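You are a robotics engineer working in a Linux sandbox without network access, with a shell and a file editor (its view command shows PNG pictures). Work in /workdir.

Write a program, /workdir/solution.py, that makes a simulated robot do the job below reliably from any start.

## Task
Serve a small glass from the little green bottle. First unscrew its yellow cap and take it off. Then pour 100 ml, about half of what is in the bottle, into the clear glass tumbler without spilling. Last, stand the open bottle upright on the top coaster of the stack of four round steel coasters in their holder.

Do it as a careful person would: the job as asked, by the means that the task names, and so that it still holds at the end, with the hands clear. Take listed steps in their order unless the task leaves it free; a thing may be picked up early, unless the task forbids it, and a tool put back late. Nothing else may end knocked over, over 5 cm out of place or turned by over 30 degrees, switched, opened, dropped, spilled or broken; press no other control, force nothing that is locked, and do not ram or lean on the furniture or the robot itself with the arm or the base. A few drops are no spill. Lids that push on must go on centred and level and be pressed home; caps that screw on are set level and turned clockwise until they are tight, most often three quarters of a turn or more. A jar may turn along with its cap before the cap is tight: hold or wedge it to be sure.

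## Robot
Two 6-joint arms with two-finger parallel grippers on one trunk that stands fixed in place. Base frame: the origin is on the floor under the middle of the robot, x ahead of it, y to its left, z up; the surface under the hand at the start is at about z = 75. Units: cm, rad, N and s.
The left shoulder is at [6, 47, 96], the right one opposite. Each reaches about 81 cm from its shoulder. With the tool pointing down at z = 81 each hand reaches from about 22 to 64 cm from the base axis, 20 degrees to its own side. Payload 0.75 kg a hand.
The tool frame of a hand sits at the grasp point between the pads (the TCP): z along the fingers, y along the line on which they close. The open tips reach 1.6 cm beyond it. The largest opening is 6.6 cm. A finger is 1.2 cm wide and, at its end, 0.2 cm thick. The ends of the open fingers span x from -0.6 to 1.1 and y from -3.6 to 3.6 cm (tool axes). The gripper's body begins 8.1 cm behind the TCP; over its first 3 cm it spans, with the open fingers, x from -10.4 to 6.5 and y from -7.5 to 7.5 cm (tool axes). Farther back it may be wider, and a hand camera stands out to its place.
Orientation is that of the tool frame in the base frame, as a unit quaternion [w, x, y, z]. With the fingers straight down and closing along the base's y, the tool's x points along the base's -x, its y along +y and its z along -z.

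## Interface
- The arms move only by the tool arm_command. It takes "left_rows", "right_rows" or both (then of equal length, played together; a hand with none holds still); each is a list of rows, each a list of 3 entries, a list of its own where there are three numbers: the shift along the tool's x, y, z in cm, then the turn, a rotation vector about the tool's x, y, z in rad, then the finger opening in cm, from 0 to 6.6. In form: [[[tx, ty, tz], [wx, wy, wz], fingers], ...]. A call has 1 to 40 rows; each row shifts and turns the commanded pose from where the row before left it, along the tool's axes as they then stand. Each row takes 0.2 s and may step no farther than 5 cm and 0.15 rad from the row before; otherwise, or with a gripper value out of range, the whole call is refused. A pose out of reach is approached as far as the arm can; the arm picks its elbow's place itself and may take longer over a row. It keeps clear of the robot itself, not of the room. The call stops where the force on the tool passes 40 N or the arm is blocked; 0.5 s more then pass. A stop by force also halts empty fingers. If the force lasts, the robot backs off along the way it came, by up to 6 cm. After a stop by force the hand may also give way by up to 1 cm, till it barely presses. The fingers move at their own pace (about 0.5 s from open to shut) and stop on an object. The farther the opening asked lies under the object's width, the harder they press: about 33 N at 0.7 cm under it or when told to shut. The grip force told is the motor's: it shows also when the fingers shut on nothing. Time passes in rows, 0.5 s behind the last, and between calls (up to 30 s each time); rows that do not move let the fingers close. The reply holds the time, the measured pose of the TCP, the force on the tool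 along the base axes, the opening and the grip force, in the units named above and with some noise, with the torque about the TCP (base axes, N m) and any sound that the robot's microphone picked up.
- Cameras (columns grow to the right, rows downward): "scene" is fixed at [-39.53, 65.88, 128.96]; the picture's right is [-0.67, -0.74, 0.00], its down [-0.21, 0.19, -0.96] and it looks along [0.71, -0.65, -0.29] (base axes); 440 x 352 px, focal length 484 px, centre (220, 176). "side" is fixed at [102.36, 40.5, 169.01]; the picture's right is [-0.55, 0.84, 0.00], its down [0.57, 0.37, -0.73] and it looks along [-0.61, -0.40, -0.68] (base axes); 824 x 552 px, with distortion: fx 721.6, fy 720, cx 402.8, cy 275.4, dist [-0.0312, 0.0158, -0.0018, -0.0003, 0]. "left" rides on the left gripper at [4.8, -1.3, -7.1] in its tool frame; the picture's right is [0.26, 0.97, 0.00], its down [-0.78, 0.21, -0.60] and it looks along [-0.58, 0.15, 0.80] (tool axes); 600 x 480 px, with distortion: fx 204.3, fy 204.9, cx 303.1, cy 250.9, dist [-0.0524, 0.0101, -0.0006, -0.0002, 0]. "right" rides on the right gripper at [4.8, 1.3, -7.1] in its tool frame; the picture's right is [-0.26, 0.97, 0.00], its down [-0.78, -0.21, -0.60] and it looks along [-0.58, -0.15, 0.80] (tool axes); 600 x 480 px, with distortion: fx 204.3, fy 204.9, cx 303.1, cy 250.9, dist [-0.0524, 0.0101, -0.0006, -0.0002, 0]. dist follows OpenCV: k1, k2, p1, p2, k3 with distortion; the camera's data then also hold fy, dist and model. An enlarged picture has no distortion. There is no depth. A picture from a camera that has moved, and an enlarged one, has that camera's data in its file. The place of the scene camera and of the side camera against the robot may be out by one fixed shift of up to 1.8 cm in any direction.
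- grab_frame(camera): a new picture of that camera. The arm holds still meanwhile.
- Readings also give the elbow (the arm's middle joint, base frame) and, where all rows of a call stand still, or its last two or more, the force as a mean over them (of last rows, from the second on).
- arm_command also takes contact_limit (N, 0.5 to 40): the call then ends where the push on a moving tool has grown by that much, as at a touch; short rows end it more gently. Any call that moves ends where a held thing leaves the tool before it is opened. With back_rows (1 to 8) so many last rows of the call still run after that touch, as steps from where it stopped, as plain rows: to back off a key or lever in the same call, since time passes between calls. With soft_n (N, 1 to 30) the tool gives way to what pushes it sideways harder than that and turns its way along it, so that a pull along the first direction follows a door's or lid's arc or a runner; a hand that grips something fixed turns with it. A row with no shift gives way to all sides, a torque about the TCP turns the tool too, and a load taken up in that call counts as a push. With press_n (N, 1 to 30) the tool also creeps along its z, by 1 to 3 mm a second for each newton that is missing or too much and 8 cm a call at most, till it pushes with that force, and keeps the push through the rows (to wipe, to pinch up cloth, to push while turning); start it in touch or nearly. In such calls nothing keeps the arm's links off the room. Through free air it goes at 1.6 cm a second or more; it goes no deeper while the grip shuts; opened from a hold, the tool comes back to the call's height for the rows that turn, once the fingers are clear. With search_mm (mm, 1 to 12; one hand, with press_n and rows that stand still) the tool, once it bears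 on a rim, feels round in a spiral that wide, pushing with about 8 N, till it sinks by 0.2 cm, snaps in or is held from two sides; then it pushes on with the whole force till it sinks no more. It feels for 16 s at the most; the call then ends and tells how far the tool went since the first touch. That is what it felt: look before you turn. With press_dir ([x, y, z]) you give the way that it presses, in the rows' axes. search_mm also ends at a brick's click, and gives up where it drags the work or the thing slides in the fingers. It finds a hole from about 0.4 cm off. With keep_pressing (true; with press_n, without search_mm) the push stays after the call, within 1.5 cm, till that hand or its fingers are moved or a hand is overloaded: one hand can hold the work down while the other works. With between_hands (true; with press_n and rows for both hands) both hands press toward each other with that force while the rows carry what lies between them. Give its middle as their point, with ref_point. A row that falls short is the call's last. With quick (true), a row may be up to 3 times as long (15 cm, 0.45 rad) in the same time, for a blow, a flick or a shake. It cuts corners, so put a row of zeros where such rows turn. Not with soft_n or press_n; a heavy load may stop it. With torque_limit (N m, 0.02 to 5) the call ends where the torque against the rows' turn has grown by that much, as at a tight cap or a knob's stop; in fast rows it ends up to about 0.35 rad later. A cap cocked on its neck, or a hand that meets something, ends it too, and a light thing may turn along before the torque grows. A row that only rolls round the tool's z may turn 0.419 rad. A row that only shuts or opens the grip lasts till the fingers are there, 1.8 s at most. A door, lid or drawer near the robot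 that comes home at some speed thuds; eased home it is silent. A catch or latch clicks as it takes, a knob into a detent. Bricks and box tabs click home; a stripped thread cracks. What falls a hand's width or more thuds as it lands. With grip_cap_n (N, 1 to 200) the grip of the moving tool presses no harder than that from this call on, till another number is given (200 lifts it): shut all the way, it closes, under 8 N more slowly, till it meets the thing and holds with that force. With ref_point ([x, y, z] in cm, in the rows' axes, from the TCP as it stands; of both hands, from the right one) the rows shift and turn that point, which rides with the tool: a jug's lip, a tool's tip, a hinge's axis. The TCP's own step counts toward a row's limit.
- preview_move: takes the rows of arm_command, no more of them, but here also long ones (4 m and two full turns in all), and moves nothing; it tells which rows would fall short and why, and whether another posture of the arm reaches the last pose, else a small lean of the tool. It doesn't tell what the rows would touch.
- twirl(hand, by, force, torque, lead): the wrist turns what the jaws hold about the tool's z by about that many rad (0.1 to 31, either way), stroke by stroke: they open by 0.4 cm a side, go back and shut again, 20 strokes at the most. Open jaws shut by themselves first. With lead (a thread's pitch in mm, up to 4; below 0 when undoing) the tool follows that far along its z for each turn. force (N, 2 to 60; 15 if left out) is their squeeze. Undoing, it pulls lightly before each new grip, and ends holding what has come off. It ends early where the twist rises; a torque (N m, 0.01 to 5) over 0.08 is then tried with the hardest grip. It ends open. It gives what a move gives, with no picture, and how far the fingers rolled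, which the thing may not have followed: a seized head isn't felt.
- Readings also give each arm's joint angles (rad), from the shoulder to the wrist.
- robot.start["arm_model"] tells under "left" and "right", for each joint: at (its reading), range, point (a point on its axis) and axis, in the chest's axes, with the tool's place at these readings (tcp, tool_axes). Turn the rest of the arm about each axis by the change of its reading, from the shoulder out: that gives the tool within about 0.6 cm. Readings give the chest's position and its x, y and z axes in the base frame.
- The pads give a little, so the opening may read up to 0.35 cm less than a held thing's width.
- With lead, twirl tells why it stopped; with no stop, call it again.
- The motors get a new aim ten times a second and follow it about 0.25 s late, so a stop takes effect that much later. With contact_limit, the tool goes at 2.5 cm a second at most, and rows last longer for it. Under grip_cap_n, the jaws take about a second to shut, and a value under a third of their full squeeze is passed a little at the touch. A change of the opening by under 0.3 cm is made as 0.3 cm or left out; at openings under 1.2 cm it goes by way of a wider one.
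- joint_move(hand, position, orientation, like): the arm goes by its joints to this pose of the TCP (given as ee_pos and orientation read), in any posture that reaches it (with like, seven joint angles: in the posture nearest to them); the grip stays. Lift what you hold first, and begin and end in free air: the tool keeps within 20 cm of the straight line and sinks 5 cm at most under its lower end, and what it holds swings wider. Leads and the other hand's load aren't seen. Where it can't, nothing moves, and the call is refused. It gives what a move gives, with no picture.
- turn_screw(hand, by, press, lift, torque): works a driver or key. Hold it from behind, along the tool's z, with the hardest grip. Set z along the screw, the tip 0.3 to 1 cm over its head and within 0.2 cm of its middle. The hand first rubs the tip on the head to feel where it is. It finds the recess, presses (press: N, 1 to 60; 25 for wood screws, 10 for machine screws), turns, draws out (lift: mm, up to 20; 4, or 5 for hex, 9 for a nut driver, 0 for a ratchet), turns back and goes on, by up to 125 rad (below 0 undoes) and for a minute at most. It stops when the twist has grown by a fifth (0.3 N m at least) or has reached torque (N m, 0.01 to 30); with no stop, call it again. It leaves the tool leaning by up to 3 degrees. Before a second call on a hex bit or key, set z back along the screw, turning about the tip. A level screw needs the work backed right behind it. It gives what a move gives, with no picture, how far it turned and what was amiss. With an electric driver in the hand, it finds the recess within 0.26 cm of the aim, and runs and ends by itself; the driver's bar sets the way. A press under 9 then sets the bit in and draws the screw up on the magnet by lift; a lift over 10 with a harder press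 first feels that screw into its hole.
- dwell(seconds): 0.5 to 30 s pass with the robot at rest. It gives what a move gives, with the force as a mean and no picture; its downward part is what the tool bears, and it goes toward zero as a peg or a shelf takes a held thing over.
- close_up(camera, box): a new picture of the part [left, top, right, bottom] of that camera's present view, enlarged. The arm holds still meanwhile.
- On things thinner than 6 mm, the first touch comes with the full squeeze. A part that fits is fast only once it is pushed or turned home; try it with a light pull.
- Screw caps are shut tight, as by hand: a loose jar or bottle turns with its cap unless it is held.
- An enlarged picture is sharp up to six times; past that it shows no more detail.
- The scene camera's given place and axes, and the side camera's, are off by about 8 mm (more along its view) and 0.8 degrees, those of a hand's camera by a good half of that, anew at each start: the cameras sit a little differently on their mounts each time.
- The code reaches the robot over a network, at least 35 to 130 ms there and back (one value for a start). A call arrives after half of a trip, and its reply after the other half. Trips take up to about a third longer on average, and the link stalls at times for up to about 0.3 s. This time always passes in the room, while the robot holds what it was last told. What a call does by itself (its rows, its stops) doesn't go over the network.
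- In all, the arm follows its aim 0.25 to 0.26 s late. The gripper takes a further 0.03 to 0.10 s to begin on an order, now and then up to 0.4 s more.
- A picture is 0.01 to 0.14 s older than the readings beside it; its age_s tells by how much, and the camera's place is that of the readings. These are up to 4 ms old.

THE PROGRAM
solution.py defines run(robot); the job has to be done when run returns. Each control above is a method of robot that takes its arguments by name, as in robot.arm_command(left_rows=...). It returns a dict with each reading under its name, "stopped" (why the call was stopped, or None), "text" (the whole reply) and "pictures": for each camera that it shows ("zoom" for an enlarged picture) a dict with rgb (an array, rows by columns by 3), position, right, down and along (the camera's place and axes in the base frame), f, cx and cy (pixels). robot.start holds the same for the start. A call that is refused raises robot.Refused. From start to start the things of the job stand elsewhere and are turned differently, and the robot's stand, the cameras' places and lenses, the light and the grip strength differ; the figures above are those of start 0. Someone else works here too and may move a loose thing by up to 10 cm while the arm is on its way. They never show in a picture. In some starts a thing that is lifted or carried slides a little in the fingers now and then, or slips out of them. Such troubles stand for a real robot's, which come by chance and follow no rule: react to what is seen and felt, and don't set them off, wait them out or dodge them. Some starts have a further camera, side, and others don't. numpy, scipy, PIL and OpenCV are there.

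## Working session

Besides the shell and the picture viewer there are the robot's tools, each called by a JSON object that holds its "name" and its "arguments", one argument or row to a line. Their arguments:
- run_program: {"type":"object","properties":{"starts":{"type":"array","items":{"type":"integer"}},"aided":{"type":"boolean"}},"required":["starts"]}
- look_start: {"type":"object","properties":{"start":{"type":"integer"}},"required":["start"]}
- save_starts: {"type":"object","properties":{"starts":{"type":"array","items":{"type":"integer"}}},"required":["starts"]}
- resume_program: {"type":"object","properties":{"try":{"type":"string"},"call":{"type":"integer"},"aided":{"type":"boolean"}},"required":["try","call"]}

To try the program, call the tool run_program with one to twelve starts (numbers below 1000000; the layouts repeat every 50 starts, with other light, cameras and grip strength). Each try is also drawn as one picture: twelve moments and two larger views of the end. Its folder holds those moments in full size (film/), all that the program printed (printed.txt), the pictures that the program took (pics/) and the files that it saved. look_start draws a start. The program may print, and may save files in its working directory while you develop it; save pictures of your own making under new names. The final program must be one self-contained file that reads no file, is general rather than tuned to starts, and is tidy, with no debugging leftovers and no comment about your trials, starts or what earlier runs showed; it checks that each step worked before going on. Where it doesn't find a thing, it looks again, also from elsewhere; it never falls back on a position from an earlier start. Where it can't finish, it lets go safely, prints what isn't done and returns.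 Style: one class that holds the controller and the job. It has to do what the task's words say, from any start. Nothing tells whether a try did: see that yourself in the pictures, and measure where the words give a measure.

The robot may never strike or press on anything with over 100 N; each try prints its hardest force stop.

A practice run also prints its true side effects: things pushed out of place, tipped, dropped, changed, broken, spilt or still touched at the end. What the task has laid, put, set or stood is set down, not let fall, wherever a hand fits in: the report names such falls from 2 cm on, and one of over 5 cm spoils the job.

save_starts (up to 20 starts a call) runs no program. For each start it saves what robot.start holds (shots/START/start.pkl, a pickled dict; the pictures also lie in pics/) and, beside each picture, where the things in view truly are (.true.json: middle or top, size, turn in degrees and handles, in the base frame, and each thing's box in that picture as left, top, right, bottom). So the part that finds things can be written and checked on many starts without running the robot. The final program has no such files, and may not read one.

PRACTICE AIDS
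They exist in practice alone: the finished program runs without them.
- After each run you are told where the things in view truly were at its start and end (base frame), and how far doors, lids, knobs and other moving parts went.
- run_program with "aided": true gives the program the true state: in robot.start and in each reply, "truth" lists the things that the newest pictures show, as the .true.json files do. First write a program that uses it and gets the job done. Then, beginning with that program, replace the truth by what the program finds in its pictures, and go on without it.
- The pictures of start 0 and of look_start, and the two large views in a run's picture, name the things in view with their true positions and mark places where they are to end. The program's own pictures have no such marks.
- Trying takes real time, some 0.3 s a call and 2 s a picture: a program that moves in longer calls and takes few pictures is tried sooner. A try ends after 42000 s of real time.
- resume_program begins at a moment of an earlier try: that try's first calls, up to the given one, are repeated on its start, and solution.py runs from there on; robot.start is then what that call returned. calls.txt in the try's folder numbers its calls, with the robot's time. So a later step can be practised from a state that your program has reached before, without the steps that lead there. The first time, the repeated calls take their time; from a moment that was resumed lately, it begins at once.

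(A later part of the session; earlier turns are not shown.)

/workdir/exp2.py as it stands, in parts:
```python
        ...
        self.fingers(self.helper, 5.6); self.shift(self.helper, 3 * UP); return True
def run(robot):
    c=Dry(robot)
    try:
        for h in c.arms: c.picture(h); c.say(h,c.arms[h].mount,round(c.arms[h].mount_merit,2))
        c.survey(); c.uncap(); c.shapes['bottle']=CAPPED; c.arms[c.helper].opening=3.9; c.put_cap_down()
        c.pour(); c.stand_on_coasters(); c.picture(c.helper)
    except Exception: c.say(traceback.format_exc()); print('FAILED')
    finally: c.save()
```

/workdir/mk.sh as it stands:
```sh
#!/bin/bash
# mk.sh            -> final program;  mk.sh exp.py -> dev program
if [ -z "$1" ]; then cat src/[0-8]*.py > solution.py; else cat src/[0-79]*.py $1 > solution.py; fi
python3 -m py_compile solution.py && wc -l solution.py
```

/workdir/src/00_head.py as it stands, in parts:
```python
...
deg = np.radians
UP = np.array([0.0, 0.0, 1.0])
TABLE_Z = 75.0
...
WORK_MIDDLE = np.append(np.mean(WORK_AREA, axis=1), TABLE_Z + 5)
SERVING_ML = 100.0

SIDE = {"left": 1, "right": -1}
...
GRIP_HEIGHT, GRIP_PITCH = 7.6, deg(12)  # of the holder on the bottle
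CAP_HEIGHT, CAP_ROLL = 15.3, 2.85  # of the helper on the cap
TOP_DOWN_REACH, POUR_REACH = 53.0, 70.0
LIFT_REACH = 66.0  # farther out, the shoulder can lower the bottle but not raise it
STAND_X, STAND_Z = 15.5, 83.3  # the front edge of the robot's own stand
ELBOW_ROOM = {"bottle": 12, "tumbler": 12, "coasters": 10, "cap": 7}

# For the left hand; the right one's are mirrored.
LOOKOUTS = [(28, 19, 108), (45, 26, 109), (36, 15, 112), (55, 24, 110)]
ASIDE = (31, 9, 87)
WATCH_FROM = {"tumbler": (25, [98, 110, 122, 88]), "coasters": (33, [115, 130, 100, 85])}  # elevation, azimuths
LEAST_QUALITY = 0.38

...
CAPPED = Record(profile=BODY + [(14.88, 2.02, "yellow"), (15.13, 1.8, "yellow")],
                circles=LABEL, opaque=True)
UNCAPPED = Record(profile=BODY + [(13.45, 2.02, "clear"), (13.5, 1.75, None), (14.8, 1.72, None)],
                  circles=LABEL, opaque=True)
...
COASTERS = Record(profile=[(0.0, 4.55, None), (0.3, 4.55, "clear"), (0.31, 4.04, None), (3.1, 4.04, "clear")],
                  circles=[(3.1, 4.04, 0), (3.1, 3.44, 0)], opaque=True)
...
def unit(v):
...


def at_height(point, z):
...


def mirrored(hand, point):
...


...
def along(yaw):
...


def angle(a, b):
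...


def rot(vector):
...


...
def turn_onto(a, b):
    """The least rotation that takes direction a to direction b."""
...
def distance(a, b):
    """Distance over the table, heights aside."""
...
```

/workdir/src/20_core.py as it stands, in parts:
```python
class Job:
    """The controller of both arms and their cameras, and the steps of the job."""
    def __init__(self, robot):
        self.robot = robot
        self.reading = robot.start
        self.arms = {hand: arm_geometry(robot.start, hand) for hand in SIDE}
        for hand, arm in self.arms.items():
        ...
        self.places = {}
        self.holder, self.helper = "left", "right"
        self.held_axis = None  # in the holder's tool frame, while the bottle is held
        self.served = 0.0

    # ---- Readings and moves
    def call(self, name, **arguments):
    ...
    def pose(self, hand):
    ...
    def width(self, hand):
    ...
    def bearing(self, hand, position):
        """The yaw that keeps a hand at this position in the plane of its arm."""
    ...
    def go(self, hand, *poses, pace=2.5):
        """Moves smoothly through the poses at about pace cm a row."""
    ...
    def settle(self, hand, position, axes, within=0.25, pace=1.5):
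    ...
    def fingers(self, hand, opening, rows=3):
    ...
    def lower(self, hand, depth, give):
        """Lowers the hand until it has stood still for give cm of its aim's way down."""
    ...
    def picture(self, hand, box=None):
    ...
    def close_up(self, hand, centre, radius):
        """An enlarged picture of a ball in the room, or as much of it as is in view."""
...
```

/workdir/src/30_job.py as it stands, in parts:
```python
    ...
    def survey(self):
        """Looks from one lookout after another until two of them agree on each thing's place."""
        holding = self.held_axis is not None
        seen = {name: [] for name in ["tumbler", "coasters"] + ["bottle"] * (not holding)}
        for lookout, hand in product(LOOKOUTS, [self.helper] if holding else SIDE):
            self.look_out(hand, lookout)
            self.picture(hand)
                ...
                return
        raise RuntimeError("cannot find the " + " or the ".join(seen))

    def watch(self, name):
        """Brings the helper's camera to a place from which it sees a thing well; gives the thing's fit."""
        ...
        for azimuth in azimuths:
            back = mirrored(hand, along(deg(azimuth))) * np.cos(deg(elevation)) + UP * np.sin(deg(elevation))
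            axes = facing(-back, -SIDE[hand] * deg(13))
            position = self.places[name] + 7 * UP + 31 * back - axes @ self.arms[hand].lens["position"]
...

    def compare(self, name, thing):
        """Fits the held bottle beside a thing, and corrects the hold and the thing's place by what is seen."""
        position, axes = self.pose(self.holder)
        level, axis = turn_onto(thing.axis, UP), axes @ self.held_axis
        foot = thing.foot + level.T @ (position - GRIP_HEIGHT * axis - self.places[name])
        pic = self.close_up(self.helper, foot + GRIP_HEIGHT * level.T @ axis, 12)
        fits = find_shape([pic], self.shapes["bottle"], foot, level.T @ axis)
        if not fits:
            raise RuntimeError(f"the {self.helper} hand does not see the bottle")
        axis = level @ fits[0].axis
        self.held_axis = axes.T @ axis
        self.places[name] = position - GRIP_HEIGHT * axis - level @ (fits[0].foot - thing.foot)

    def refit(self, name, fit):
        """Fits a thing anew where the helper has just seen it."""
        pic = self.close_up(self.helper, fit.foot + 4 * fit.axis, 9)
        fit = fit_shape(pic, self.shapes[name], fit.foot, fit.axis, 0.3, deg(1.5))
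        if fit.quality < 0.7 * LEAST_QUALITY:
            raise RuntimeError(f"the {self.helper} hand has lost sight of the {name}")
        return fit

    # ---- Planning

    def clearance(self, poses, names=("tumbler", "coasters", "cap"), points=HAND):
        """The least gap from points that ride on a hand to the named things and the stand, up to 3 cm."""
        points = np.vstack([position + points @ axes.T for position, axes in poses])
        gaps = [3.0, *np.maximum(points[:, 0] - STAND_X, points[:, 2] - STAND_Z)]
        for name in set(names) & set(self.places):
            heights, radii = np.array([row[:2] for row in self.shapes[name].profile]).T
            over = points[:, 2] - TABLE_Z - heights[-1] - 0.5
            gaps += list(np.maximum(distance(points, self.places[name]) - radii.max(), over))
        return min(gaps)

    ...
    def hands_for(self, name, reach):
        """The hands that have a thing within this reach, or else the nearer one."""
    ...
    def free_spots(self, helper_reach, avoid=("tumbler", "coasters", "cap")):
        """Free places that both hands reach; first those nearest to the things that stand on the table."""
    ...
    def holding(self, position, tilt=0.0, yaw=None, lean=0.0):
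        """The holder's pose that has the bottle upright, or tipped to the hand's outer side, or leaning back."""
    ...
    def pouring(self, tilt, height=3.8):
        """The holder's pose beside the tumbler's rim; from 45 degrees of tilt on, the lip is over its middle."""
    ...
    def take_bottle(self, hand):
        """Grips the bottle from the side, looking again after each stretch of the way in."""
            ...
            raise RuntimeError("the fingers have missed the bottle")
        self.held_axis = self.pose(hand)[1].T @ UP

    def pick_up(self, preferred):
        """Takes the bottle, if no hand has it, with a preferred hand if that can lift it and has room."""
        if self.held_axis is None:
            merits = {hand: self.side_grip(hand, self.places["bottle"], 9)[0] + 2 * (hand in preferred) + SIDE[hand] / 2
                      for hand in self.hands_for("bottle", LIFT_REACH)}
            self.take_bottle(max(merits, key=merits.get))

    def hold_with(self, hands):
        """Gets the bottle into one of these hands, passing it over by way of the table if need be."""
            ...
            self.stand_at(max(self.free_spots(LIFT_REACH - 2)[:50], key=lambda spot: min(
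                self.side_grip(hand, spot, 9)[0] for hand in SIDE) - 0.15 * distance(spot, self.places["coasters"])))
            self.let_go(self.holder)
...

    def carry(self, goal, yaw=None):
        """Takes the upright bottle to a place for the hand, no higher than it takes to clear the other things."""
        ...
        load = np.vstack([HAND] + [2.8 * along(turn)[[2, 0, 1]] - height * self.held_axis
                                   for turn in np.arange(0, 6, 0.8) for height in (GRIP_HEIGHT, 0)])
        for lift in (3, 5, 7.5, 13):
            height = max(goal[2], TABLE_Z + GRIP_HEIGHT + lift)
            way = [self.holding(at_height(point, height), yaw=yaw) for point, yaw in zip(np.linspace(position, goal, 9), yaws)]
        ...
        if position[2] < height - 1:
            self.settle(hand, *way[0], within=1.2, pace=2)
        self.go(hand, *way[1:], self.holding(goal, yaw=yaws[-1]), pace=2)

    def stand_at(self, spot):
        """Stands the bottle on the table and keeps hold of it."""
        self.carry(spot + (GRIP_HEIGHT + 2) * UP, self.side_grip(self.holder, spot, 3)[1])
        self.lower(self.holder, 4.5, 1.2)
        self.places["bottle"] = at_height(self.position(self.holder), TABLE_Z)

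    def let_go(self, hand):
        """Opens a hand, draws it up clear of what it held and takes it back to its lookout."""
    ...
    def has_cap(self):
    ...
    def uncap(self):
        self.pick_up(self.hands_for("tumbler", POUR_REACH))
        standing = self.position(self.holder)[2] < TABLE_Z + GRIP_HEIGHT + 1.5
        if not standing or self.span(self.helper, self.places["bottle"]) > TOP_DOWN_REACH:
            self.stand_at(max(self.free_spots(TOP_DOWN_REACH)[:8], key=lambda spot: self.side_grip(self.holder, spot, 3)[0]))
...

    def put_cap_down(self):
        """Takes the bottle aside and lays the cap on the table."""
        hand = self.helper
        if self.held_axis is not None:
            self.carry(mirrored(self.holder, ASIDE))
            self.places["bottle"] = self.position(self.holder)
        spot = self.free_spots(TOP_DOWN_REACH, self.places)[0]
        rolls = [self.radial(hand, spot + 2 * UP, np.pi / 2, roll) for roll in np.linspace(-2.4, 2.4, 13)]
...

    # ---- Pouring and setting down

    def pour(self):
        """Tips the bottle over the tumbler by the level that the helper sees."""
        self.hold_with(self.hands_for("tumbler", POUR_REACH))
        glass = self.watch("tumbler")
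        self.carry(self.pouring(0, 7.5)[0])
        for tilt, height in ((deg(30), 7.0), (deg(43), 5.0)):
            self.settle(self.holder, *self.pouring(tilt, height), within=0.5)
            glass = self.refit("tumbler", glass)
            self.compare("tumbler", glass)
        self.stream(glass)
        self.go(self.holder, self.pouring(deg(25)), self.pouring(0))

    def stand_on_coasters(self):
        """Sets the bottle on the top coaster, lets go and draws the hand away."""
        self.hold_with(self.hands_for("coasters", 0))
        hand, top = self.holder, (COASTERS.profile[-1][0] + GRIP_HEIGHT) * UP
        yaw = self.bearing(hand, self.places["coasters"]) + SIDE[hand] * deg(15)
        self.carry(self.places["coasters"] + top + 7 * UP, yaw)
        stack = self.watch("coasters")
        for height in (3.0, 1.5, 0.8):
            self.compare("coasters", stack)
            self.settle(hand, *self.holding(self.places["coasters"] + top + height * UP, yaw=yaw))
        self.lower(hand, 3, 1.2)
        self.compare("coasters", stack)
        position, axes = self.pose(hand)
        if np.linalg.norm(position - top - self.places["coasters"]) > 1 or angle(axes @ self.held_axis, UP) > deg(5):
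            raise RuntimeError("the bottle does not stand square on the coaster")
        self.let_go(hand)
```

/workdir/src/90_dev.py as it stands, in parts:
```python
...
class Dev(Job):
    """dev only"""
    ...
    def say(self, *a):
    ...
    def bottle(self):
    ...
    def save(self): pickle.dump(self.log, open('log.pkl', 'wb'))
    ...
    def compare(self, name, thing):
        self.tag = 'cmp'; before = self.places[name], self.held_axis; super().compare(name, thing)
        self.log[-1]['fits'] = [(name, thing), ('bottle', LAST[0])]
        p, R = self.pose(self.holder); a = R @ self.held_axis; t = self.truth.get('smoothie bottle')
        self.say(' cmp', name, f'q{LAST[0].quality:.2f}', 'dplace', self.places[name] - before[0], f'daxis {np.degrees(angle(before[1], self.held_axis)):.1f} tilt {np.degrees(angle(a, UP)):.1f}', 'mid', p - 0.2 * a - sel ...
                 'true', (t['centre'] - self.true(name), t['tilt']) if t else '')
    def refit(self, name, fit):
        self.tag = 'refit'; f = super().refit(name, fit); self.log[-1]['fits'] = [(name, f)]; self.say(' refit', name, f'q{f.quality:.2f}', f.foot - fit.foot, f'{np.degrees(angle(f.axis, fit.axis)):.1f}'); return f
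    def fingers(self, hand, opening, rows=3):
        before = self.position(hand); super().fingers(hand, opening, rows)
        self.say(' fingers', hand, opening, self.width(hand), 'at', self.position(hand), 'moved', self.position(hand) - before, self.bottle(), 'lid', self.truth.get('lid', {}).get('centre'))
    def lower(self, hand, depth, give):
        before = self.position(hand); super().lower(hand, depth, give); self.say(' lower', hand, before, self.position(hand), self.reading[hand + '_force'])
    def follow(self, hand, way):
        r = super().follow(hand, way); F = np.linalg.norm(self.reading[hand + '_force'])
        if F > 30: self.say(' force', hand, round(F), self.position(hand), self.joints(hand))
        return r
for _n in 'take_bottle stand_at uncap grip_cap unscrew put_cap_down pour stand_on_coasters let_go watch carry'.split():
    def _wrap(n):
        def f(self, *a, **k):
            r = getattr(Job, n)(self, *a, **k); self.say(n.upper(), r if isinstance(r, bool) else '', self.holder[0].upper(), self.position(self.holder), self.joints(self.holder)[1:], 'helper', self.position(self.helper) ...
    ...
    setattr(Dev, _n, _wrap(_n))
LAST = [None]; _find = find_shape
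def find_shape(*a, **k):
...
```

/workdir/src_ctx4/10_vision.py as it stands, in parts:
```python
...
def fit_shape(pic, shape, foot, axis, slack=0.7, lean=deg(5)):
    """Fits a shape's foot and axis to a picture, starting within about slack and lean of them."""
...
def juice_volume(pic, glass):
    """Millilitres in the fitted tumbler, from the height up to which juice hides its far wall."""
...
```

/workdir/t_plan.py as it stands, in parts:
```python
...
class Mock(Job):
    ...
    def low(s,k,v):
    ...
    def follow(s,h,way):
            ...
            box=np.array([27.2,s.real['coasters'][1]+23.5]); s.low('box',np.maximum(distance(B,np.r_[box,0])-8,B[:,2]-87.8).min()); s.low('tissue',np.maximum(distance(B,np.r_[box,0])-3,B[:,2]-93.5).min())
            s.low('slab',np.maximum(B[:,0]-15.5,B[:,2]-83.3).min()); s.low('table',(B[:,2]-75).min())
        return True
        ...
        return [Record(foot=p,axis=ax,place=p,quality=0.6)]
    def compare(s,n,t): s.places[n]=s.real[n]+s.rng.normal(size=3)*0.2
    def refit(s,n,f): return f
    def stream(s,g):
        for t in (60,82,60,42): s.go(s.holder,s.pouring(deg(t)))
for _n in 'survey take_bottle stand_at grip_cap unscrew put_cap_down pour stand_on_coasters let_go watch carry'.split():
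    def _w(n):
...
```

```bash
cd /workdir && cp -r src src_ctx5 && python3 - <<'E'
import re
def sub(f,a,b,n=1):
    s=open(f).read(); assert s.count(a)>=1,(f,a); assert n==0 or s.count(a)==n,(f,a,s.count(a)); open(f,'w').write(s.replace(a,b))
H='src/00_head.py'; C='src/20_core.py'; J='src/30_job.py'
sub(H,'''SERVING_ML = 100.0
''','''SERVING_ML, SHORTFALL_ML = 100.0, 6.0
ATTEMPTS = 6
''')
sub(H,'''CAP_HEIGHT, CAP_ROLL''','''LOOSE_HEIGHT = 9.1  # from here up the fingers are on the bottle's shoulder
DRY_TILT, MOST_TILT = deg(43), deg(100)
AFTERFLOW = 1.0  # seconds for which the juice runs on while the bottle is tipped back
CAP_HEIGHT, CAP_ROLL''')
sub(H,'''STAND_X, STAND_Z = 15.5, 83.3  # the front edge of the robot's own stand
''','''STAND_X, STAND_Z = 15.5, 83.3  # the front edge of the robot's own stand
CLUTTER_Y, CLUTTER_Z = 30.0, 88.0  # the left of the desk is kept clear of, up to this height
''')
sub(H,'''WATCH_FROM = {"tumbler": (25, [98, 110, 122, 88]), "coasters": (33, [115, 130, 100, 85])}  # elevation, azimuths
''','''# The helper's view of a thing: its elevation, and its azimuths counted from the holder's arm.
WATCH_FROM = {"tumbler": (25, [47, 57, 67, 37]), "coasters": (33, [78, 93, 63, 48])}
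''')
sub(C,'''        self.held_axis = None  # in the holder's tool frame, while the bottle is held
''','''        # While the bottle is held: its axis in the holder's tool frame, as read and as the holder sees it.
        self.held_axis, self.seen_axis, self.grip_height = None, None, GRIP_HEIGHT
''')
sub(J,'''        holding = self.held_axis is not None
        seen = {name: [] for name in ["tumbler", "coasters"] + ["bottle"] * (not holding)}
        for lookout, hand in product(LOOKOUTS, [self.helper] if holding else SIDE):
''','''        seen = {name: [] for name in ["tumbler", "coasters"] + ["bottle"] * (self.held_axis is None)}
        for lookout, hand in product(LOOKOUTS, [hand for hand in SIDE if self.arms[hand].opening > 5]):
''')
sub(J,'''        raise RuntimeError("cannot find the " + " or the ".join(seen))
''','''        if set(seen) - set(self.places):
            raise RuntimeError("cannot find the " + " or the ".join(seen))
''')
sub(J,'''            back = mirrored(hand, along(deg(azimuth))) * np.cos(deg(elevation)) + UP * np.sin(deg(elevation))
''','''            yaw = self.bearing(self.holder, self.places[name]) + SIDE[hand] * deg(azimuth)
            back = along(yaw) * np.cos(deg(elevation)) + UP * np.sin(deg(elevation))
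''')
s=open(J).read()
a=s.index('    def compare('); b=s.index('    def refit(')
s=s[:a]+'''    def compare(self, name, thing):
        """Fits the held bottle beside a thing and corrects the thing's place by it; gives the bottle's true axis."""
        position, axes = self.pose(self.holder)
        level, axis = turn_onto(thing.axis, UP), axes @ self.held_axis
        middle = thing.foot + level.T @ (position - self.places[name])
        pic = self.close_up(self.helper, middle, 12)
        for lean in [np.zeros(3)] + [deg(7) * along(yaw) for yaw in deg([0, 90, 180, 270])]:
            guess = rot(lean) @ level.T @ axis
            for fit in find_shape([pic], self.shapes["bottle"], middle - GRIP_HEIGHT * guess, guess):
                self.places[name] = position - level @ (fit.foot + GRIP_HEIGHT * fit.axis - thing.foot)
                return level @ fit.axis
        raise RuntimeError(f"the {self.helper} hand does not see the bottle")

    def study_grip(self):
        """Follows the bottle with the holder's own camera, should it have slid or tipped between the fingers."""
        (position, axes), pic = self.pose(self.holder), self.picture(self.holder)
        axis, before = axes @ self.seen_axis, self.grip_height
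        fits = [fit_shape(pic, self.shapes["bottle"], position - height * axis, axis, 0.4, deg(4))
                for height in before + 0.5 * np.arange(-3, 10)]
        fit = max(fits, key=lambda fit: fit.quality - 0.02 * abs((position - fit.foot) @ fit.axis - before))
        if fit.quality > LEAST_QUALITY:
            self.held_axis = turn_onto(self.seen_axis, axes.T @ fit.axis) @ self.held_axis
            self.seen_axis, self.grip_height = axes.T @ fit.axis, (position - fit.foot) @ fit.axis
        if before <= LOOSE_HEIGHT < self.grip_height:
            raise RuntimeError("the bottle has slid in the fingers")

'''+s[b:]
a=s.index('    # ---- Pouring and setting down')
s=s[:a]+'''    # ---- Pouring and setting down

    def gauge(self, glass):
        self.served = juice_volume(self.close_up(self.helper, glass.foot + 4 * glass.axis, 7), glass)

    def stream(self, glass, tilt):
        """Tips on while the juice runs slower than wanted, till the last of it is on its way; gives the tilt."""
        record, rate = [(self.reading["t"], self.served)], 0.0
        while self.served + AFTERFLOW * rate < SERVING_ML:
            wanted = np.clip((SERVING_ML - self.served) / 3.5, 3, 10)
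            tilt += deg(np.clip(0.3 * (wanted - rate) + 0.1 * wanted, -2, 2.5))
            if tilt > MOST_TILT:
                raise RuntimeError("the level in the tumbler does not rise")
            self.go(self.holder, self.pouring(tilt))
            self.gauge(glass)
            record = record[-2:] + [(self.reading["t"], self.served)]
            rate = max(0.0, np.polyfit(*np.transpose(record), 1)[0])
        return tilt

    def pour(self):
        """Tips the bottle over the tumbler by the level that the helper sees."""
        self.hold_with(self.hands_for("tumbler", POUR_REACH))
        hand, glass = self.holder, self.watch("tumbler")
        self.carry(self.pouring(0, 7.5)[0])
        try:
            for tilt, height in ((deg(30), 7.0), (DRY_TILT, 5.0)):
                self.settle(hand, *self.pouring(tilt, height), within=0.5)
                glass = self.refit("tumbler", glass)
                self.compare("tumbler", glass)
            self.gauge(glass)
            while self.served < SERVING_ML - SHORTFALL_ML:
                self.go(hand, self.pouring(tilt))
                tilt = self.stream(glass, tilt)
                self.go(hand, self.pouring(tilt - deg(25)), pace=4)
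                self.call("dwell", seconds=2)
                self.gauge(glass)
        finally:
            if self.held_axis is not None:
                self.go(hand, self.pouring(DRY_TILT, 5.0), self.pouring(deg(25), 6.5), self.pouring(0, 6.5), pace=2)

    def stand_on_coasters(self):
        """Sets the bottle on the top coaster, lets go and draws the hand away."""
        self.hold_with(self.hands_for("coasters", 0))
        hand, top = self.holder, (COASTERS.profile[-1][0] + GRIP_HEIGHT) * UP
        yaw = self.bearing(hand, self.places["coasters"]) + SIDE[hand] * deg(15)
        self.carry(self.places["coasters"] + top + 7 * UP, yaw)
        stack = self.watch("coasters")
        for height in (3.0, 1.5, 0.8):
            axis = self.pose(hand)[1].T @ self.compare("coasters", stack)
            self.held_axis = unit(self.held_axis + 2 * axis)
            self.settle(hand, *self.holding(self.places["coasters"] + top + height * UP, yaw=yaw))
        self.lower(hand, 3, 1.2)
        axis = self.compare("coasters", stack)
        if np.linalg.norm(self.position(hand) - top - self.places["coasters"]) > 1 or angle(axis, UP) > deg(6):
            raise RuntimeError("the bottle does not stand square on the coaster")
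        self.let_go(hand)
        foot = stack.foot + COASTERS.profile[-1][0] * stack.axis
        fits = find_shape([self.close_up(self.helper, foot + 7 * stack.axis, 12)], self.shapes["bottle"], foot, stack.axis)
        self.placed = any(np.linalg.norm(fit.foot - foot) < 2 for fit in fits)

    # ---- The whole job

    def work(self):
        """Takes those steps that are still to do."""
        self.survey()
        if self.shapes["bottle"] is CAPPED:
            self.uncap()
        if self.has_cap():
            self.put_cap_down()
        if self.served < SERVING_ML - SHORTFALL_ML:
            self.pour()
        self.stand_on_coasters()

    def recover(self, keep_hold=True):
        """Clears the hands away after a mishap. The bottle is stood down unless it may and can stay in the hand."""
        if self.shapes["bottle"] is CAPPED or not self.has_cap():
            self.let_go(self.helper)
        if self.held_axis is not None:
            if keep_hold and self.grip_height <= LOOSE_HEIGHT:
                return None if self.bottle_stands() else self.carry(mirrored(self.holder, ASIDE))
            if self.bottle_stands():
                self.lower(self.holder, 4.5, 1.2)
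            else:
                self.stand_at(self.free_spots(LIFT_REACH)[0])
        self.let_go(self.holder)

    def run(self):
        for hand in SIDE:
            self.picture(hand)
        steps = [self.work]
        for attempt in range(ATTEMPTS + 1):
            try:
                for step in steps:
                    step()
                break
            except (RuntimeError, self.robot.Refused) as mishap:
                print("Mishap:", mishap)
            steps = [self.recover, self.work] if attempt < ATTEMPTS - 1 else [self.give_up]
        self.report()

    def give_up(self):
        if self.shapes["bottle"] is UNCAPPED and self.has_cap():
            self.put_cap_down()
        self.recover(keep_hold=False)

    def report(self):
        print(f"About {self.served:.0f} ml are in the tumbler.")
        for step, done in (("unscrewing the cap", self.shapes["bottle"] is UNCAPPED),
                           ("pouring 100 ml", self.served >= SERVING_ML - SHORTFALL_ML),
                           ("standing the bottle on the coasters", self.placed)):
            print("Done:" if done else "Not done:", step)
'''
open(J,'w').write(s)
sub(C,"        self.served = 0.0\n","        self.served, self.placed = 0.0, False\n")
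sub(J,'''        gaps = [3.0, *np.maximum(points[:, 0] - STAND_X, points[:, 2] - STAND_Z)]
''','''        x, y, z = points.T
        gaps = [3.0, *np.maximum(x - STAND_X, z - STAND_Z), *np.maximum(CLUTTER_Y - y, z - CLUTTER_Z)]
''')
sub(J,"            over = points[:, 2] - TABLE_Z - heights[-1] - 0.5\n","            over = z - TABLE_Z - heights[-1] - 0.5\n")
sub(J,'''        self.held_axis = self.pose(hand)[1].T @ UP
''','''        axes = self.pose(hand)[1]
        self.held_axis, self.seen_axis, self.grip_height = axes.T @ UP, axes.T @ fit.axis, GRIP_HEIGHT
        self.places["bottle"] = at_height(self.position(hand), TABLE_Z)
''')
sub(J,'''- 0.15 * distance(spot, self.places["coasters"])))''','''- 0.15 * abs(spot[1])))''')
sub(J,'''for height in (GRIP_HEIGHT, 0)])''','''for height in (self.grip_height, 0)])''')
sub(J,'''TABLE_Z + GRIP_HEIGHT + lift)''','''TABLE_Z + self.grip_height + lift)''')
sub(J,'''            self.settle(hand, *way[0], within=1.2, pace=2)
        self.go(hand, *way[1:], self.holding(goal, yaw=yaws[-1]), pace=2)
''','''            self.settle(hand, *way[0], within=1.2, pace=2)
        self.study_grip()
        self.go(hand, *way[1:], self.holding(goal, yaw=yaws[-1]), pace=2)
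        self.study_grip()

    def bottle_stands(self):
        """Whether the held bottle is on, or just over, the place where it last stood."""
        return np.linalg.norm(self.position(self.holder) - self.grip_height * UP - self.places["bottle"]) < 2.3
''')
sub(J,'''spot + (GRIP_HEIGHT + 2) * UP''','''spot + (self.grip_height + 2) * UP''')
sub(J,'''        standing = self.position(self.holder)[2] < TABLE_Z + GRIP_HEIGHT + 1.5
        if not standing or''','''        if not self.bottle_stands() or''')
sub(J,'''        if self.held_axis is not None:
            self.carry(mirrored(self.holder, ASIDE))
            self.places["bottle"] = self.position(self.holder)
        spot =''','''        if self.held_axis is None:
            self.take_bottle(self.holder)
        self.carry(mirrored(self.holder, ASIDE))
        self.places["bottle"] = self.position(self.holder)
        spot =''')
open('src/80_run.py','w').write('''

def run(robot):
    Job(robot).run()
''')
D='src/90_dev.py'
sub(D,'''before = self.places[name], self.held_axis; super().compare(name, thing)''','''before = self.places[name], self.pose(self.holder)[1] @ self.held_axis; a = super().compare(name, thing)''')
sub(D,'''p, R = self.pose(self.holder); a = R @ self.held_axis; t =''','''p, R = self.pose(self.holder); t =''')
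sub(D,'''angle(before[1], self.held_axis)''','''angle(before[1], a)''')
sub(D,'''t['tilt']) if t else '')
    def refit''','''t['tilt']) if t else '')
        return a
    def study_grip(self):
        self.tag = 'grip'; a = self.seen_axis
        try: super().study_grip()
        finally: self.say(f' grip h{self.grip_height:.2f}', self.seen_axis, 'NOFIT' if a is self.seen_axis else '', self.width(self.holder))
    def gauge(self, glass):
        self.tag = 'gauge'; super().gauge(glass); self.log[-1]['fits'] = [('tumbler', glass)]
        self.say(f' gauge {self.served:.1f} tilt {np.degrees(angle(self.pose(self.holder)[1] @ self.held_axis, UP)):.1f}', self.position(self.holder), self.bottle())
    def recover(self, *a, **k):
        self.say('RECOVER', MISHAP[0]); super().recover(*a, **k)
    def work(self):
        try: super().work()
        except Exception as e: MISHAP[0] = str(e); self.say(traceback.format_exc(limit=-3)); raise
    def refit''')
sub(D,"LAST = [None];","MISHAP = ['']; LAST = [None];")
open('exp_wet.py','w').write('''def run(robot):
    c = Dev(robot)
    try: c.run()
    except Exception: c.say(traceback.format_exc()); print('CRASH')
    finally: c.save()
''')
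open('exp_damp.py','w').write('''class Damp(Dev):
    def stream(self, glass, tilt):
        self.streamed = True; return tilt + deg(20)
    def gauge(self, glass):
        super().gauge(glass); self.served = 100.0 * hasattr(self, 'streamed')
def run(robot):
    c = Damp(robot)
    try: c.run()
    except Exception: c.say(traceback.format_exc()); print('CRASH')
    finally: c.save()
''')
P='t_plan.py'
sub(P,"    def compare(s,n,t): s.places[n]=s.real[n]+s.rng.normal(size=3)*0.2\n","    def compare(s,n,t): s.places[n]=s.real[n]+s.rng.normal(size=3)*0.2; return s.pose(s.holder)[1]@s.held_axis\n    def study_grip(s): pass\n    def call(s,*a,**k): pass\n    def gauge(s,g): s.served=100*hasattr(s,'streamed')\n")
sub(P,'''    def stream(s,g):
        for t in (60,82,60,42): s.go(s.holder,s.pouring(deg(t)))
''','''    def stream(s,g,t):
        for t in (60,88): s.go(s.holder,s.pouring(deg(t)))
        s.streamed=1; return deg(t)
find_shape=lambda *a,**k:[]
''')
sub(P,"            s.low('slab'","            s.low('lamp',(73-B[:,0][B[:,1]>5]).min(initial=9))\n            s.low('slab'")
E
./mk.sh exp_wet.py && time python3 t_plan.py
```

```text
1056 solution.py
0 99s left spot[34.8 -2.6] l-t l-c spot[46.1 14.1] {'upright': (-20.7, 'carry')} 
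1 124s right spot[39.1  6.3] r-t spot[34.8 -1.1] left l-c spot[45.9 18.7] {'upright': (-16.6, 'carry')} 
2 94s left spot[37.5 -4.5] l-t l-c spot[46.5 19.1] {'upright': (-15.4, 'carry')} 
3 122s right spot[38.9  6.3] r-t spot[34.2 -1.1] left l-c spot[46.3 14. ] {} 
4 101s left l-t l-c spot[45.7 19.3] {} 
5 91s left spot[38.8 -5.5] l-t l-c spot[46.3 19.1] {} 
6 122s right spot[37.7  6.8] r-t spot[34.9 -0.9] left l-c spot[45.8 13.9] {} 
7 89s left l-t l-c spot[46.  14.1] {} 
8 126s right spot[38.8  6.2] r-t spot[34.4 -1.1] left l-c spot[46.3 14.1] {'upright': (-25.0, 'carry')} 
9 124s right spot[39.4  6.1] r-t spot[35.  -0.2] left l-c spot[46.1 13.7] {'upright': (-17.7, 'carry')} 
10 100s left spot[32.9 -2.2] l-t l-c spot[45.7 13.9] {'upright': (-19.7, 'carry')} 
11 91s left spot[37.9 -5.5] l-t l-c spot[46.1 14.1] {'upright': (-16.5, 'carry')} 
12 123s right spot[39.4  6.7] r-t spot[36.5 -1. ] left l-c spot[46.1 13.8] {'upright': (-14.7, 'carry')} 
13 127s right spot[38.6  5.9] r-t spot[33.9 -1.5] left l-c spot[46. 14.] {'upright': (-21.1, 'carry')} 
14 92s left spot[37.4 -4.4] l-t l-c spot[46.1 18.7] {'upright': (-15.8, 'carry')} 
15 96s left spot[37.6 -5. ] l-t l-c spot[46.2 18.7] {'upright': (-24.0, 'carry')} 
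16 126s right r-t spot[30.7 -2.3] left l-c spot[46.3 19.2] {'edge': (2.8, 'stand_at')} 
17 107s left spot[35.9 -3.3] l-t l-c spot[46.2 18.8] {'upright': (-14.9, 'carry')} 
18 91s left spot[39.1 -5.8] l-t l-c spot[45.8 18.9] {'upright': (-13.6, 'carry')} 
19 126s right spot[38.4  6.4] r-t spot[33.9 -1.1] left l-c spot[46.  13.7] {'upright': (-22.6, 'carry')} 
20 125s right spot[39.   6.5] r-t spot[34.6 -1. ] left l-c spot[46.  18.9] {'tumbler': (0.9, 'pour'), 'upright': (-15.0, 'carry')} 
21 89s left l-t l-c spot[45.9 14. ] {'upright': (-13.0, 'carry')} 
22 92s left spot[40.1 -6.5] l-t l-c spot[46.1 13.6] {'upright': (-18.6, 'carry')} 
23 120s right spot[39.2  5.7] r-t spot[34.9 -0.5] left l-c spot[45.9 13.9] {} 
24 142s left spot[40.4 -6.7] spot[37.4  0.8] right r-t spot[37.4  0.7] left l-c spot[45.9 19. ] {} 
25 121s right spot[38.3  5.9] r-t spot[34. -0.] left l-c spot[46.1 14.4] {} 
26 121s right spot[39.7  6.6] r-t spot[37. -1.] left l-c spot[46.  19.1] {} 
27 86s left l-t l-c spot[46.  14.1] {} 
28 124s right spot[38.2  6. ] r-t spot[33.4 -1.6] left l-c spot[45.8 14.1] {} 
29 104s left spot[35.4 -3. ] l-t l-c spot[46.4 19.2] {'upright': (-15.5, 'carry')} 
real	0m30.141s
user	0m29.494s
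sys	0m0.204s
```

```bash
cd /workdir && python3 - <<'E'
def sub(f,a,b,n=1):
    s=open(f).read(); assert s.count(a)==n,(f,a,s.count(a)); open(f,'w').write(s.replace(a,b))
J='src/30_job.py'
sub(J,"self.go(hand, self.pouring(DRY_TILT, 5.0), self.pouring(deg(25), 6.5), self.pouring(0, 6.5), pace=2)","self.go(hand, self.pouring(deg(25)), self.pouring(0), pace=2)")
sub(J,"- 0.15 * abs(spot[1])))","- 0.15 * (abs(spot[1]) + distance(spot, WORK_MIDDLE))))")
E
python3 t_plan.py | grep -v "l-t.*{}"; python3 tab.py 2>/dev/null | sed -n '15,19p'
```

```text
0 99s left spot[34.8 -2.6] l-t l-c spot[46.1 14.1] {'upright': (-13.5, 'carry')} 
1 122s right spot[39.1  6.3] r-t spot[36.3 -1.1] left l-c spot[45.9 18.7] {'upright': (-9.0, 'carry')} 
3 122s right spot[38.9  6.3] r-t spot[34.2 -1.1] left l-c spot[46.3 14. ] {} 
6 123s right spot[37.7  6.8] r-t spot[34.9 -0.9] left l-c spot[45.8 13.9] {} 
8 127s right spot[38.8  6.2] r-t spot[34.4 -1.1] left l-c spot[46.3 14.1] {'upright': (-19.1, 'carry')} 
9 124s right spot[39.4  6.1] r-t spot[35.  -0.2] left l-c spot[46.1 13.7] {'upright': (-10.4, 'carry')} 
10 100s left spot[32.9 -2.2] l-t l-c spot[45.7 13.9] {'upright': (-12.2, 'carry')} 
11 91s left spot[37.9 -5.5] l-t l-c spot[46.1 14.1] {'upright': (-9.0, 'carry')} 
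12 122s right spot[39.4  6.7] r-t spot[36.5 -1. ] left l-c spot[46.1 13.8] {} 
13 127s right spot[38.6  5.9] r-t spot[33.9 -0. ] left l-c spot[46. 14.] {'upright': (-13.6, 'carry')} 
15 96s left spot[37.6 -5. ] l-t l-c spot[46.2 18.7] {'upright': (-17.2, 'carry')} 
16 124s right r-t spot[35.2 -3.8] left l-c spot[46.3 19.2] {} 
19 125s right spot[38.4  6.4] r-t spot[33.9 -1.1] left l-c spot[46.  13.7] {'upright': (-15.3, 'carry')} 
20 124s right spot[39.   6.5] r-t spot[36.1 -1. ] left l-c spot[46.  18.9] {'tumbler': (0.9, 'pour')} 
22 92s left spot[40.1 -6.5] l-t l-c spot[46.1 13.6] {'upright': (-11.4, 'carry')} 
23 119s right spot[39.2  5.7] r-t spot[34.9 -0.5] left l-c spot[45.9 13.9] {} 
24 142s left spot[40.4 -6.7] spot[37.4  0.8] right r-t spot[37.4  0.7] left l-c spot[45.9 19. ] {} 
25 119s right spot[38.3  5.9] r-t spot[49. -0.] left l-c spot[46.1 14.4] {} 
26 121s right spot[39.7  6.6] r-t spot[37. -1.] left l-c spot[46.  19.1] {} 
28 124s right spot[38.2  6. ] r-t spot[33.4 -1.6] left l-c spot[45.8 14.1] {} 
     marble paperweight [58.3, 21.0, 78.6] [8.5, 8.5, 7.2] -80.0 [75.0, 82.2]
     tissue box [27.2, 42.5, 81.4] [11.4, 11.4, 12.8] -70.0 [75.0, 87.8]
2 ['scene', 'right', 'left', 'side'] [29.92, 19.08, 109.76] [28.63, -4.26, 104.67] [0.0, 0.01, 96.01] [6.0, 47.0, 0.0]
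     smoothie bottle [38.2, 6.9, 82.4] [5.6, 5.6, 14.8] -119.0 [75.0, 89.8]
     tumbler [59.0, 5.8, 79.6] [8.0, 7.8, 9.2] 152.0 [75.0, 84.2]
```

```bash
cd /workdir
./mk.sh exp_wet.py
```

```text
1056 solution.py
```

{"name": "run_program", "arguments": {
  "starts": [7,3],
  "aided": true
}}

```text
start 7: the program ran to its end; ended at 233 s after 146 calls; force stops 0; side effects: smoothie bottle tipped; spilled 165 ml or g; smoothie bottle/cap is still touched; something was spilt; picture: runs/017_start7/film.png
truly, at the start (base frame, cm): smoothie bottle middle [34.1, -9.3, 82.4], turned 49.0 degrees; tumbler middle [48.6, -2.0, 79.6], turned -132.0 degrees; steel coaster middle [46.0, 14.0, 77.7], turned -90.0 degrees; lid middle [34.1, -9.3, 89.4], turned 49.0 degrees; steel coaster middle [46.0, 14.0, 77.0], turned -90.0 degrees; paper tissue middle [27.3, 37.5, 87.3], its own corners [[26.3, 39.9, 81.0], [28.1, 34.9, 81.0], [28.4, 34.6, 93.5], [26.4, 40.6, 93.5]], 5% lying open; steel coaster middle [46.0, 14.0, 76.3], turned -90.0 degrees; steel coaster middle [46.0, 14.0, 75.6], turned -90.0 degrees; coaster holder middle [46.0, 14.0, 76.8], turned -90.0 degrees; tissue box middle [27.2, 37.5, 81.4], turned -70.0 degrees
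truly, at the end (base frame, cm): smoothie bottle middle [31.2, 4.7, 77.8], turned 6.0 degrees; tumbler middle [48.6, -2.0, 79.6], turned -132.0 degrees; steel coaster middle [46.0, 14.0, 77.7], turned -90.0 degrees; lid middle [29.1, -15.8, 96.4], turned 16.0 degrees; steel coaster middle [46.0, 14.0, 77.0], turned -90.0 degrees; steel coaster middle [46.0, 14.0, 76.3], turned -90.0 degrees; steel coaster middle [46.0, 14.0, 75.6], turned -90.0 degrees; coaster holder middle [46.0, 14.0, 76.8], turned -90.0 degrees; paper tissue middle [27.3, 37.5, 87.3], its own corners [[26.3, 39.9, 81.0], [28.1, 34.9, 81.0], [28.4, 34.6, 93.5], [26.4, 40.6, 93.5]], 5% lying open; marble paperweight middle [63.5, 9.0, 78.6], turned -80.0 degrees; tissue box middle [27.2, 37.5, 81.4], turned -70.0 degrees
truly, parts that move: near keyboard escape key slides from 0 (shut) to 4 (open) mm: -0 at the start, -0 to -0 on the way, -0 at the end; near keyboard accent key slides from 0 (shut) to 4 (open) mm: -0 at the start, -0 to -0 on the way, -0 at the end; near keyboard tab key slides from 0 (shut) to 4 (open) mm: -0 at the start, -0 to -0 on the way, -0 at the end; near keyboard ctrl key slides from 0 (shut) to 4 (open) mm: -0 at the start, -0 to -0 on the way, -0 at the end; near keyboard caps key slides from 0 (shut) to 4 (open) mm: -0 at the start, -0 to -0 on the way, -0 at the end; near keyboard shift key slides from 0 (shut) to 4 (open) mm: -0 at the start, -0 to -0 on the way, -0 at the end; near keyboard fn key slides from 0 (shut) to 4 (open) mm: -0 at the start, -0 to -0 on the way, -0 at the end; desk lamp arm turns from 0 (shut) to 60 (open) degrees: -0 at the start, -0 to -0 on the way, -0 at the end
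Mishap: the bottle has slipped out of the fingers
Mishap: the left hand cannot reach [ 55.  24. 110.]
Mishap: the left hand cannot reach [ 55.  24. 110.]
Mishap: the left hand cannot reach [ 55.  24. 110.]
Mishap: the left hand cannot reach [ 55.  24. 110.]
Mishap: the left hand cannot reach [ 55.  24. 110.]
Mishap: the left hand does not see the bottle where expected
About 0 ml are in the tumbler.
Done: unscrewing the cap
Not done: pouring 100 ml
Not done: standing the bottle on the coasters

start 3: the program ran to its end; ended at 223 s after 190 calls; force stops 0; side effects: none; picture: runs/017_start3/film.png
truly, at the start (base frame, cm): smoothie bottle middle [35.4, -1.4, 82.4], turned 115.0 degrees; tumbler middle [55.5, -4.8, 79.6], turned 176.0 degrees; steel coaster middle [46.0, 14.0, 77.7], turned -90.0 degrees; lid middle [35.4, -1.4, 89.4], turned 115.0 degrees; paper tissue middle [27.3, 37.5, 87.3], its own corners [[26.3, 39.9, 81.0], [28.1, 34.9, 81.0], [28.5, 34.6, 93.5], [26.4, 40.6, 93.5]], 5% lying open; steel coaster middle [46.0, 14.0, 77.0], turned -90.0 degrees; steel coaster middle [46.0, 14.0, 76.3], turned -90.0 degrees; steel coaster middle [46.0, 14.0, 75.6], turned -90.0 degrees; coaster holder middle [46.0, 14.0, 76.8], turned -90.0 degrees; tissue box middle [27.2, 37.5, 81.4], turned -70.0 degrees; marble paperweight middle [63.5, 12.2, 78.6], turned -80.0 degrees; potted ivy middle [37.0, 58.2, 84.1], turned -90.0 degrees
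truly, at the end (base frame, cm): smoothie bottle middle [46.3, 13.6, 85.5], turned 144.0 degrees; tumbler middle [55.5, -4.8, 79.6], turned 176.0 degrees; steel coaster middle [46.1, 13.9, 77.7], turned -91.0 degrees; lid middle [39.0, 6.1, 75.7], turned 64.0 degrees; steel coaster middle [46.1, 13.9, 77.0], turned -91.0 degrees; steel coaster middle [46.0, 14.0, 76.3], turned -90.0 degrees; steel coaster middle [46.0, 14.0, 75.6], turned -90.0 degrees; coaster holder middle [46.0, 14.0, 76.8], turned -90.0 degrees; paper tissue middle [27.3, 37.5, 87.3], its own corners [[26.3, 39.9, 81.0], [28.1, 34.9, 81.0], [28.5, 34.6, 93.5], [26.4, 40.6, 93.5]], 5% lying open; tissue box middle [27.2, 37.5, 81.4], turned -70.0 degrees; marble paperweight middle [63.5, 12.2, 78.6], turned -80.0 degrees; potted ivy middle [37.0, 58.2, 84.1], turned -90.0 degrees; near keyboard escape key middle [75.9, 1.6, 77.2], slid to -0.0 (shut 0.0, open 0.4); near keyboard accent key middle [75.9, -0.9, 77.1], slid to -0.0 (shut 0.0, open 0.4)
truly, parts that move: desk lamp arm turns from 0 (shut) to 60 (open) degrees: -0 at the start, -0 to -0 on the way, -0 at the end; wooden lamp tag turns from -8 (shut) to 68 (open) degrees: -0 at the start, -0 to -0 on the way, -0 at the end; near keyboard accent key slides from 0 (shut) to 4 (open) mm: -0 at the start, -0 to -0 on the way, -0 at the end; near keyboard ctrl key slides from 0 (shut) to 4 (open) mm: -0 at the start, -0 to -0 on the way, -0 at the end; near keyboard escape key slides from 0 (shut) to 4 (open) mm: -0 at the start, -0 to -0 on the way, -0 at the end; near keyboard tab key slides from 0 (shut) to 4 (open) mm: -0 at the start, -0 to -0 on the way, -0 at the end; near keyboard caps key slides from 0 (shut) to 4 (open) mm: -0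 at the start, -0 to -0 on the way, -0 at the end; near keyboard function one key slides from 0 (shut) to 4 (open) mm: -0 at the start, -0 to -0 on the way, -0 at the end
About 106 ml are in the tumbler.
Done: unscrewing the cap
Done: pouring 100 ml
Done: standing the bottle on the coasters
```

```bash
cd /workdir; cut -c1-200 runs/017_start7/notes.txt | head -60
```

```text
[3.4 w13 p7]  see l tumbler q0.54 e[-0.93 -0.77  0.25] a3.0 0.54 0.53 0.51
[3.4 w15 p7]  see l coasters q0.82 e[-0.86 -0.44 -0.85] a4.0 0.78
[3.4 w18 p7]  see l bottle q0.73 e[-1.11  0.54 -0.17] a2.4 0.52
[14.8 w37 p12]  see r tumbler q0.55 e[ 0.99 -1.79  0.45] a5.4 0.55 0.55 0.53
[14.8 w39 p12]  see r coasters q0.69 e[ 2.09 -1.31 -0.24] a4.9 0.66 0.61
[14.8 w42 p12]  see r bottle q0.73 e[ 0.6  -0.72  0.32] a5.2 0.69
[14.8 w42 p12] survey tumbler [ 0.03 -1.28] coasters [ 0.62 -0.87] bottle [-0.25 -0.09]
[25.3 w54 p13]  see l bottle q0.73 e[-0.91 -0.14  0.07] a2.6
[25.3 w56 p14]  see l tumbler q0.50 e[-0.7  -1.07 -0.38] a3.4
[30.9 w62 p15]  see l bottle q0.65 e[-1.35 -0.34 -0.23] a2.2 0.41
[34.0 w66 p16]  see l bottle q0.68 e[-1.2  -0.37 -0.26] a2.3
[35.5 w69 p17]  see l bottle q0.70 e[-1.08 -0.36 -0.31] a2.5
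[39.6 w75 p17]  fingers left 4.0 5.08 at [33.3  -9.97 82.18] moved [0.15 0.02 0.03] B[34.1, -9.3, 82.4] tilt 0 lid [34.1, -9.3, 89.4]
[39.6 w75 p17] TAKE_BOTTLE  L [33.3  -9.97 82.18] [ 1.05  1.48  0.16 -0.74 -0.05] helper [ 27.94 -19.15 107.73] B[34.1, -9.3, 82.4] tilt 0
[46.6 w90 p18]  see r bottle q0.74 e[-0.57 -0.46 -0.22] a4.4 0.54
[49.1 w95 p19]  see r bottle q0.65 e[-0.44 -0.16  0.13] a4.4
[52.2 w101 p19]  fingers right 2.8 3.86 at [33.74 -9.53 90.48] moved [ 0.32 -0.21 -0.05] B[34.0, -9.4, 82.4] tilt 1 lid [33.9, -9.4, 89.4]
[52.2 w101 p19] GRIP_CAP  L [ 33.21 -10.04  82.17] [ 1.05  1.48  0.16 -0.74 -0.04] helper [33.74 -9.53 90.48] B[34.0, -9.4, 82.4] tilt 1
[67.3 w136 p19] UNSCREW True L [ 33.23 -10.11  82.18] [ 1.05  1.47  0.15 -0.74 -0.04] helper [33.55 -9.67 93.06] B[34.0, -9.5, 82.4] tilt 1
[68.9 w139 p19] UNCAP  L [ 33.23 -10.11  82.18] [ 1.05  1.47  0.15 -0.74 -0.04] helper [ 28.76 -15.77  97.44] B[34.0, -9.5, 82.4] tilt 1
[70.9 w144 p20]  grip h7.52 [-0.98 -0.01 -0.21]  5.08
[74.3 w175 p20] STOP arm_command stopped in row 9 (left hand): the held thing left the tool; the commanded pose is now the measured one t: 74.3 left_ee_pos: [32.08, 2.36, 88.38] left_orientation: [0.5
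[74.3 w175 p20] Traceback (most recent call last):
  File "solution.py", line 778, in carry
    self.go(hand, *way[1:], self.holding(goal, yaw=yaws[-1]), pace=2)
    ~~~~~~~^^^^^^^^^^^^^^^^^^^^^^^^^^^^^^^^^^^^^^^^^^^^^^^^^^^^^^^^^^
  File "solution.py", line 489, in go
    self.check_hold()
    ~~~~~~~~~~~~~~~^^
  File "solution.py", line 525, in check_hold
    raise RuntimeError("the bottle has slipped out of the fingers")
RuntimeError: the bottle has slipped out of the fingers

[74.3 w175 p20] RECOVER the bottle has slipped out of the fingers
[75.7 w204 p20]  fingers left 6.6 6.6 at [32.1   2.36 88.39] moved [0.02 0.   0.01] B[31.3, 4.7, 77.8] tilt 90 lid [29.2, -15.8, 96.4]
[81.8 w283 p20] LET_GO  L [ 27.98  19.03 108.26] [-0.21  1.84  0.23  0.88 -0.4 ] helper [ 28.73 -15.91  97.41] B[31.2, 4.7, 77.8] tilt 90
[82.6 w316 p25]  see l tumbler q0.53 e[-0.91 -0.91  0.26] a3.1 0.52 0.52 0.51
[82.6 w318 p25]  see l coasters q0.82 e[-0.85 -0.52 -0.77] a3.9 0.79
[82.6 w320 p25]  see l bottle
[94.1 w455 p30]  see l tumbler q0.59 e[-1.01 -0.12 -0.2 ] a2.5 0.56 0.56 0.54
[94.1 w457 p30]  see l coasters q0.65 e[-0.52  0.34 -0.35] a1.9 0.63
[94.1 w460 p30]  see l bottle
[105.8 w586 p35]  see l bottle
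[105.8 w586 p35] Traceback (most recent call last):
  File "solution.py", line 584, in survey
    self.look_out(hand, lookout)
    ~~~~~~~~~~~~~^^^^^^^^^^^^^^^
  File "solution.py", line 578, in look_out
    self.go(hand, (position, facing(WORK_MIDDLE - position)), pace=3.5)
    ~~~~~~~^^^^^^^^^^^^^^^^^^^^^^^^^^^^^^^^^^^^^^^^^^^^^^^^^^^^^^^^^^^^
  File "solution.py", line 480, in go
    raise RuntimeError(f"the {hand} hand cannot reach {np.round(poses[-1][0])}")
RuntimeError: the left hand cannot reach [ 55.  24. 110.]

[105.8 w586 p35] RECOVER the left hand cannot reach [ 55.  24. 110.]
[110.6 w625 p35]  fingers left 6.6 6.6 at [ 36.02  15.01 112.35] moved [ 0.   -0.07  0.24] B[31.2, 4.7, 77.8] tilt 90 lid [29.2, -15.8, 96.4]
[112.4 w640 p35] LET_GO  L [ 27.97  19.06 108.13] [-0.2   1.84  0.24  0.89 -0.41] helper [ 28.73 -15.91  97.39] B[31.2, 4.7, 77.8] tilt 90
[113.1 w666 p40]  see l tumbler q0.53 e[-0.9  -0.83  0.14] a3.1 0.52 0.52 0.51
[113.1 w668 p40]  see l coasters q0.82 e[-0.84 -0.52 -0.81] a3.9 0.80
[113.1 w671 p40]  see l bottle
```

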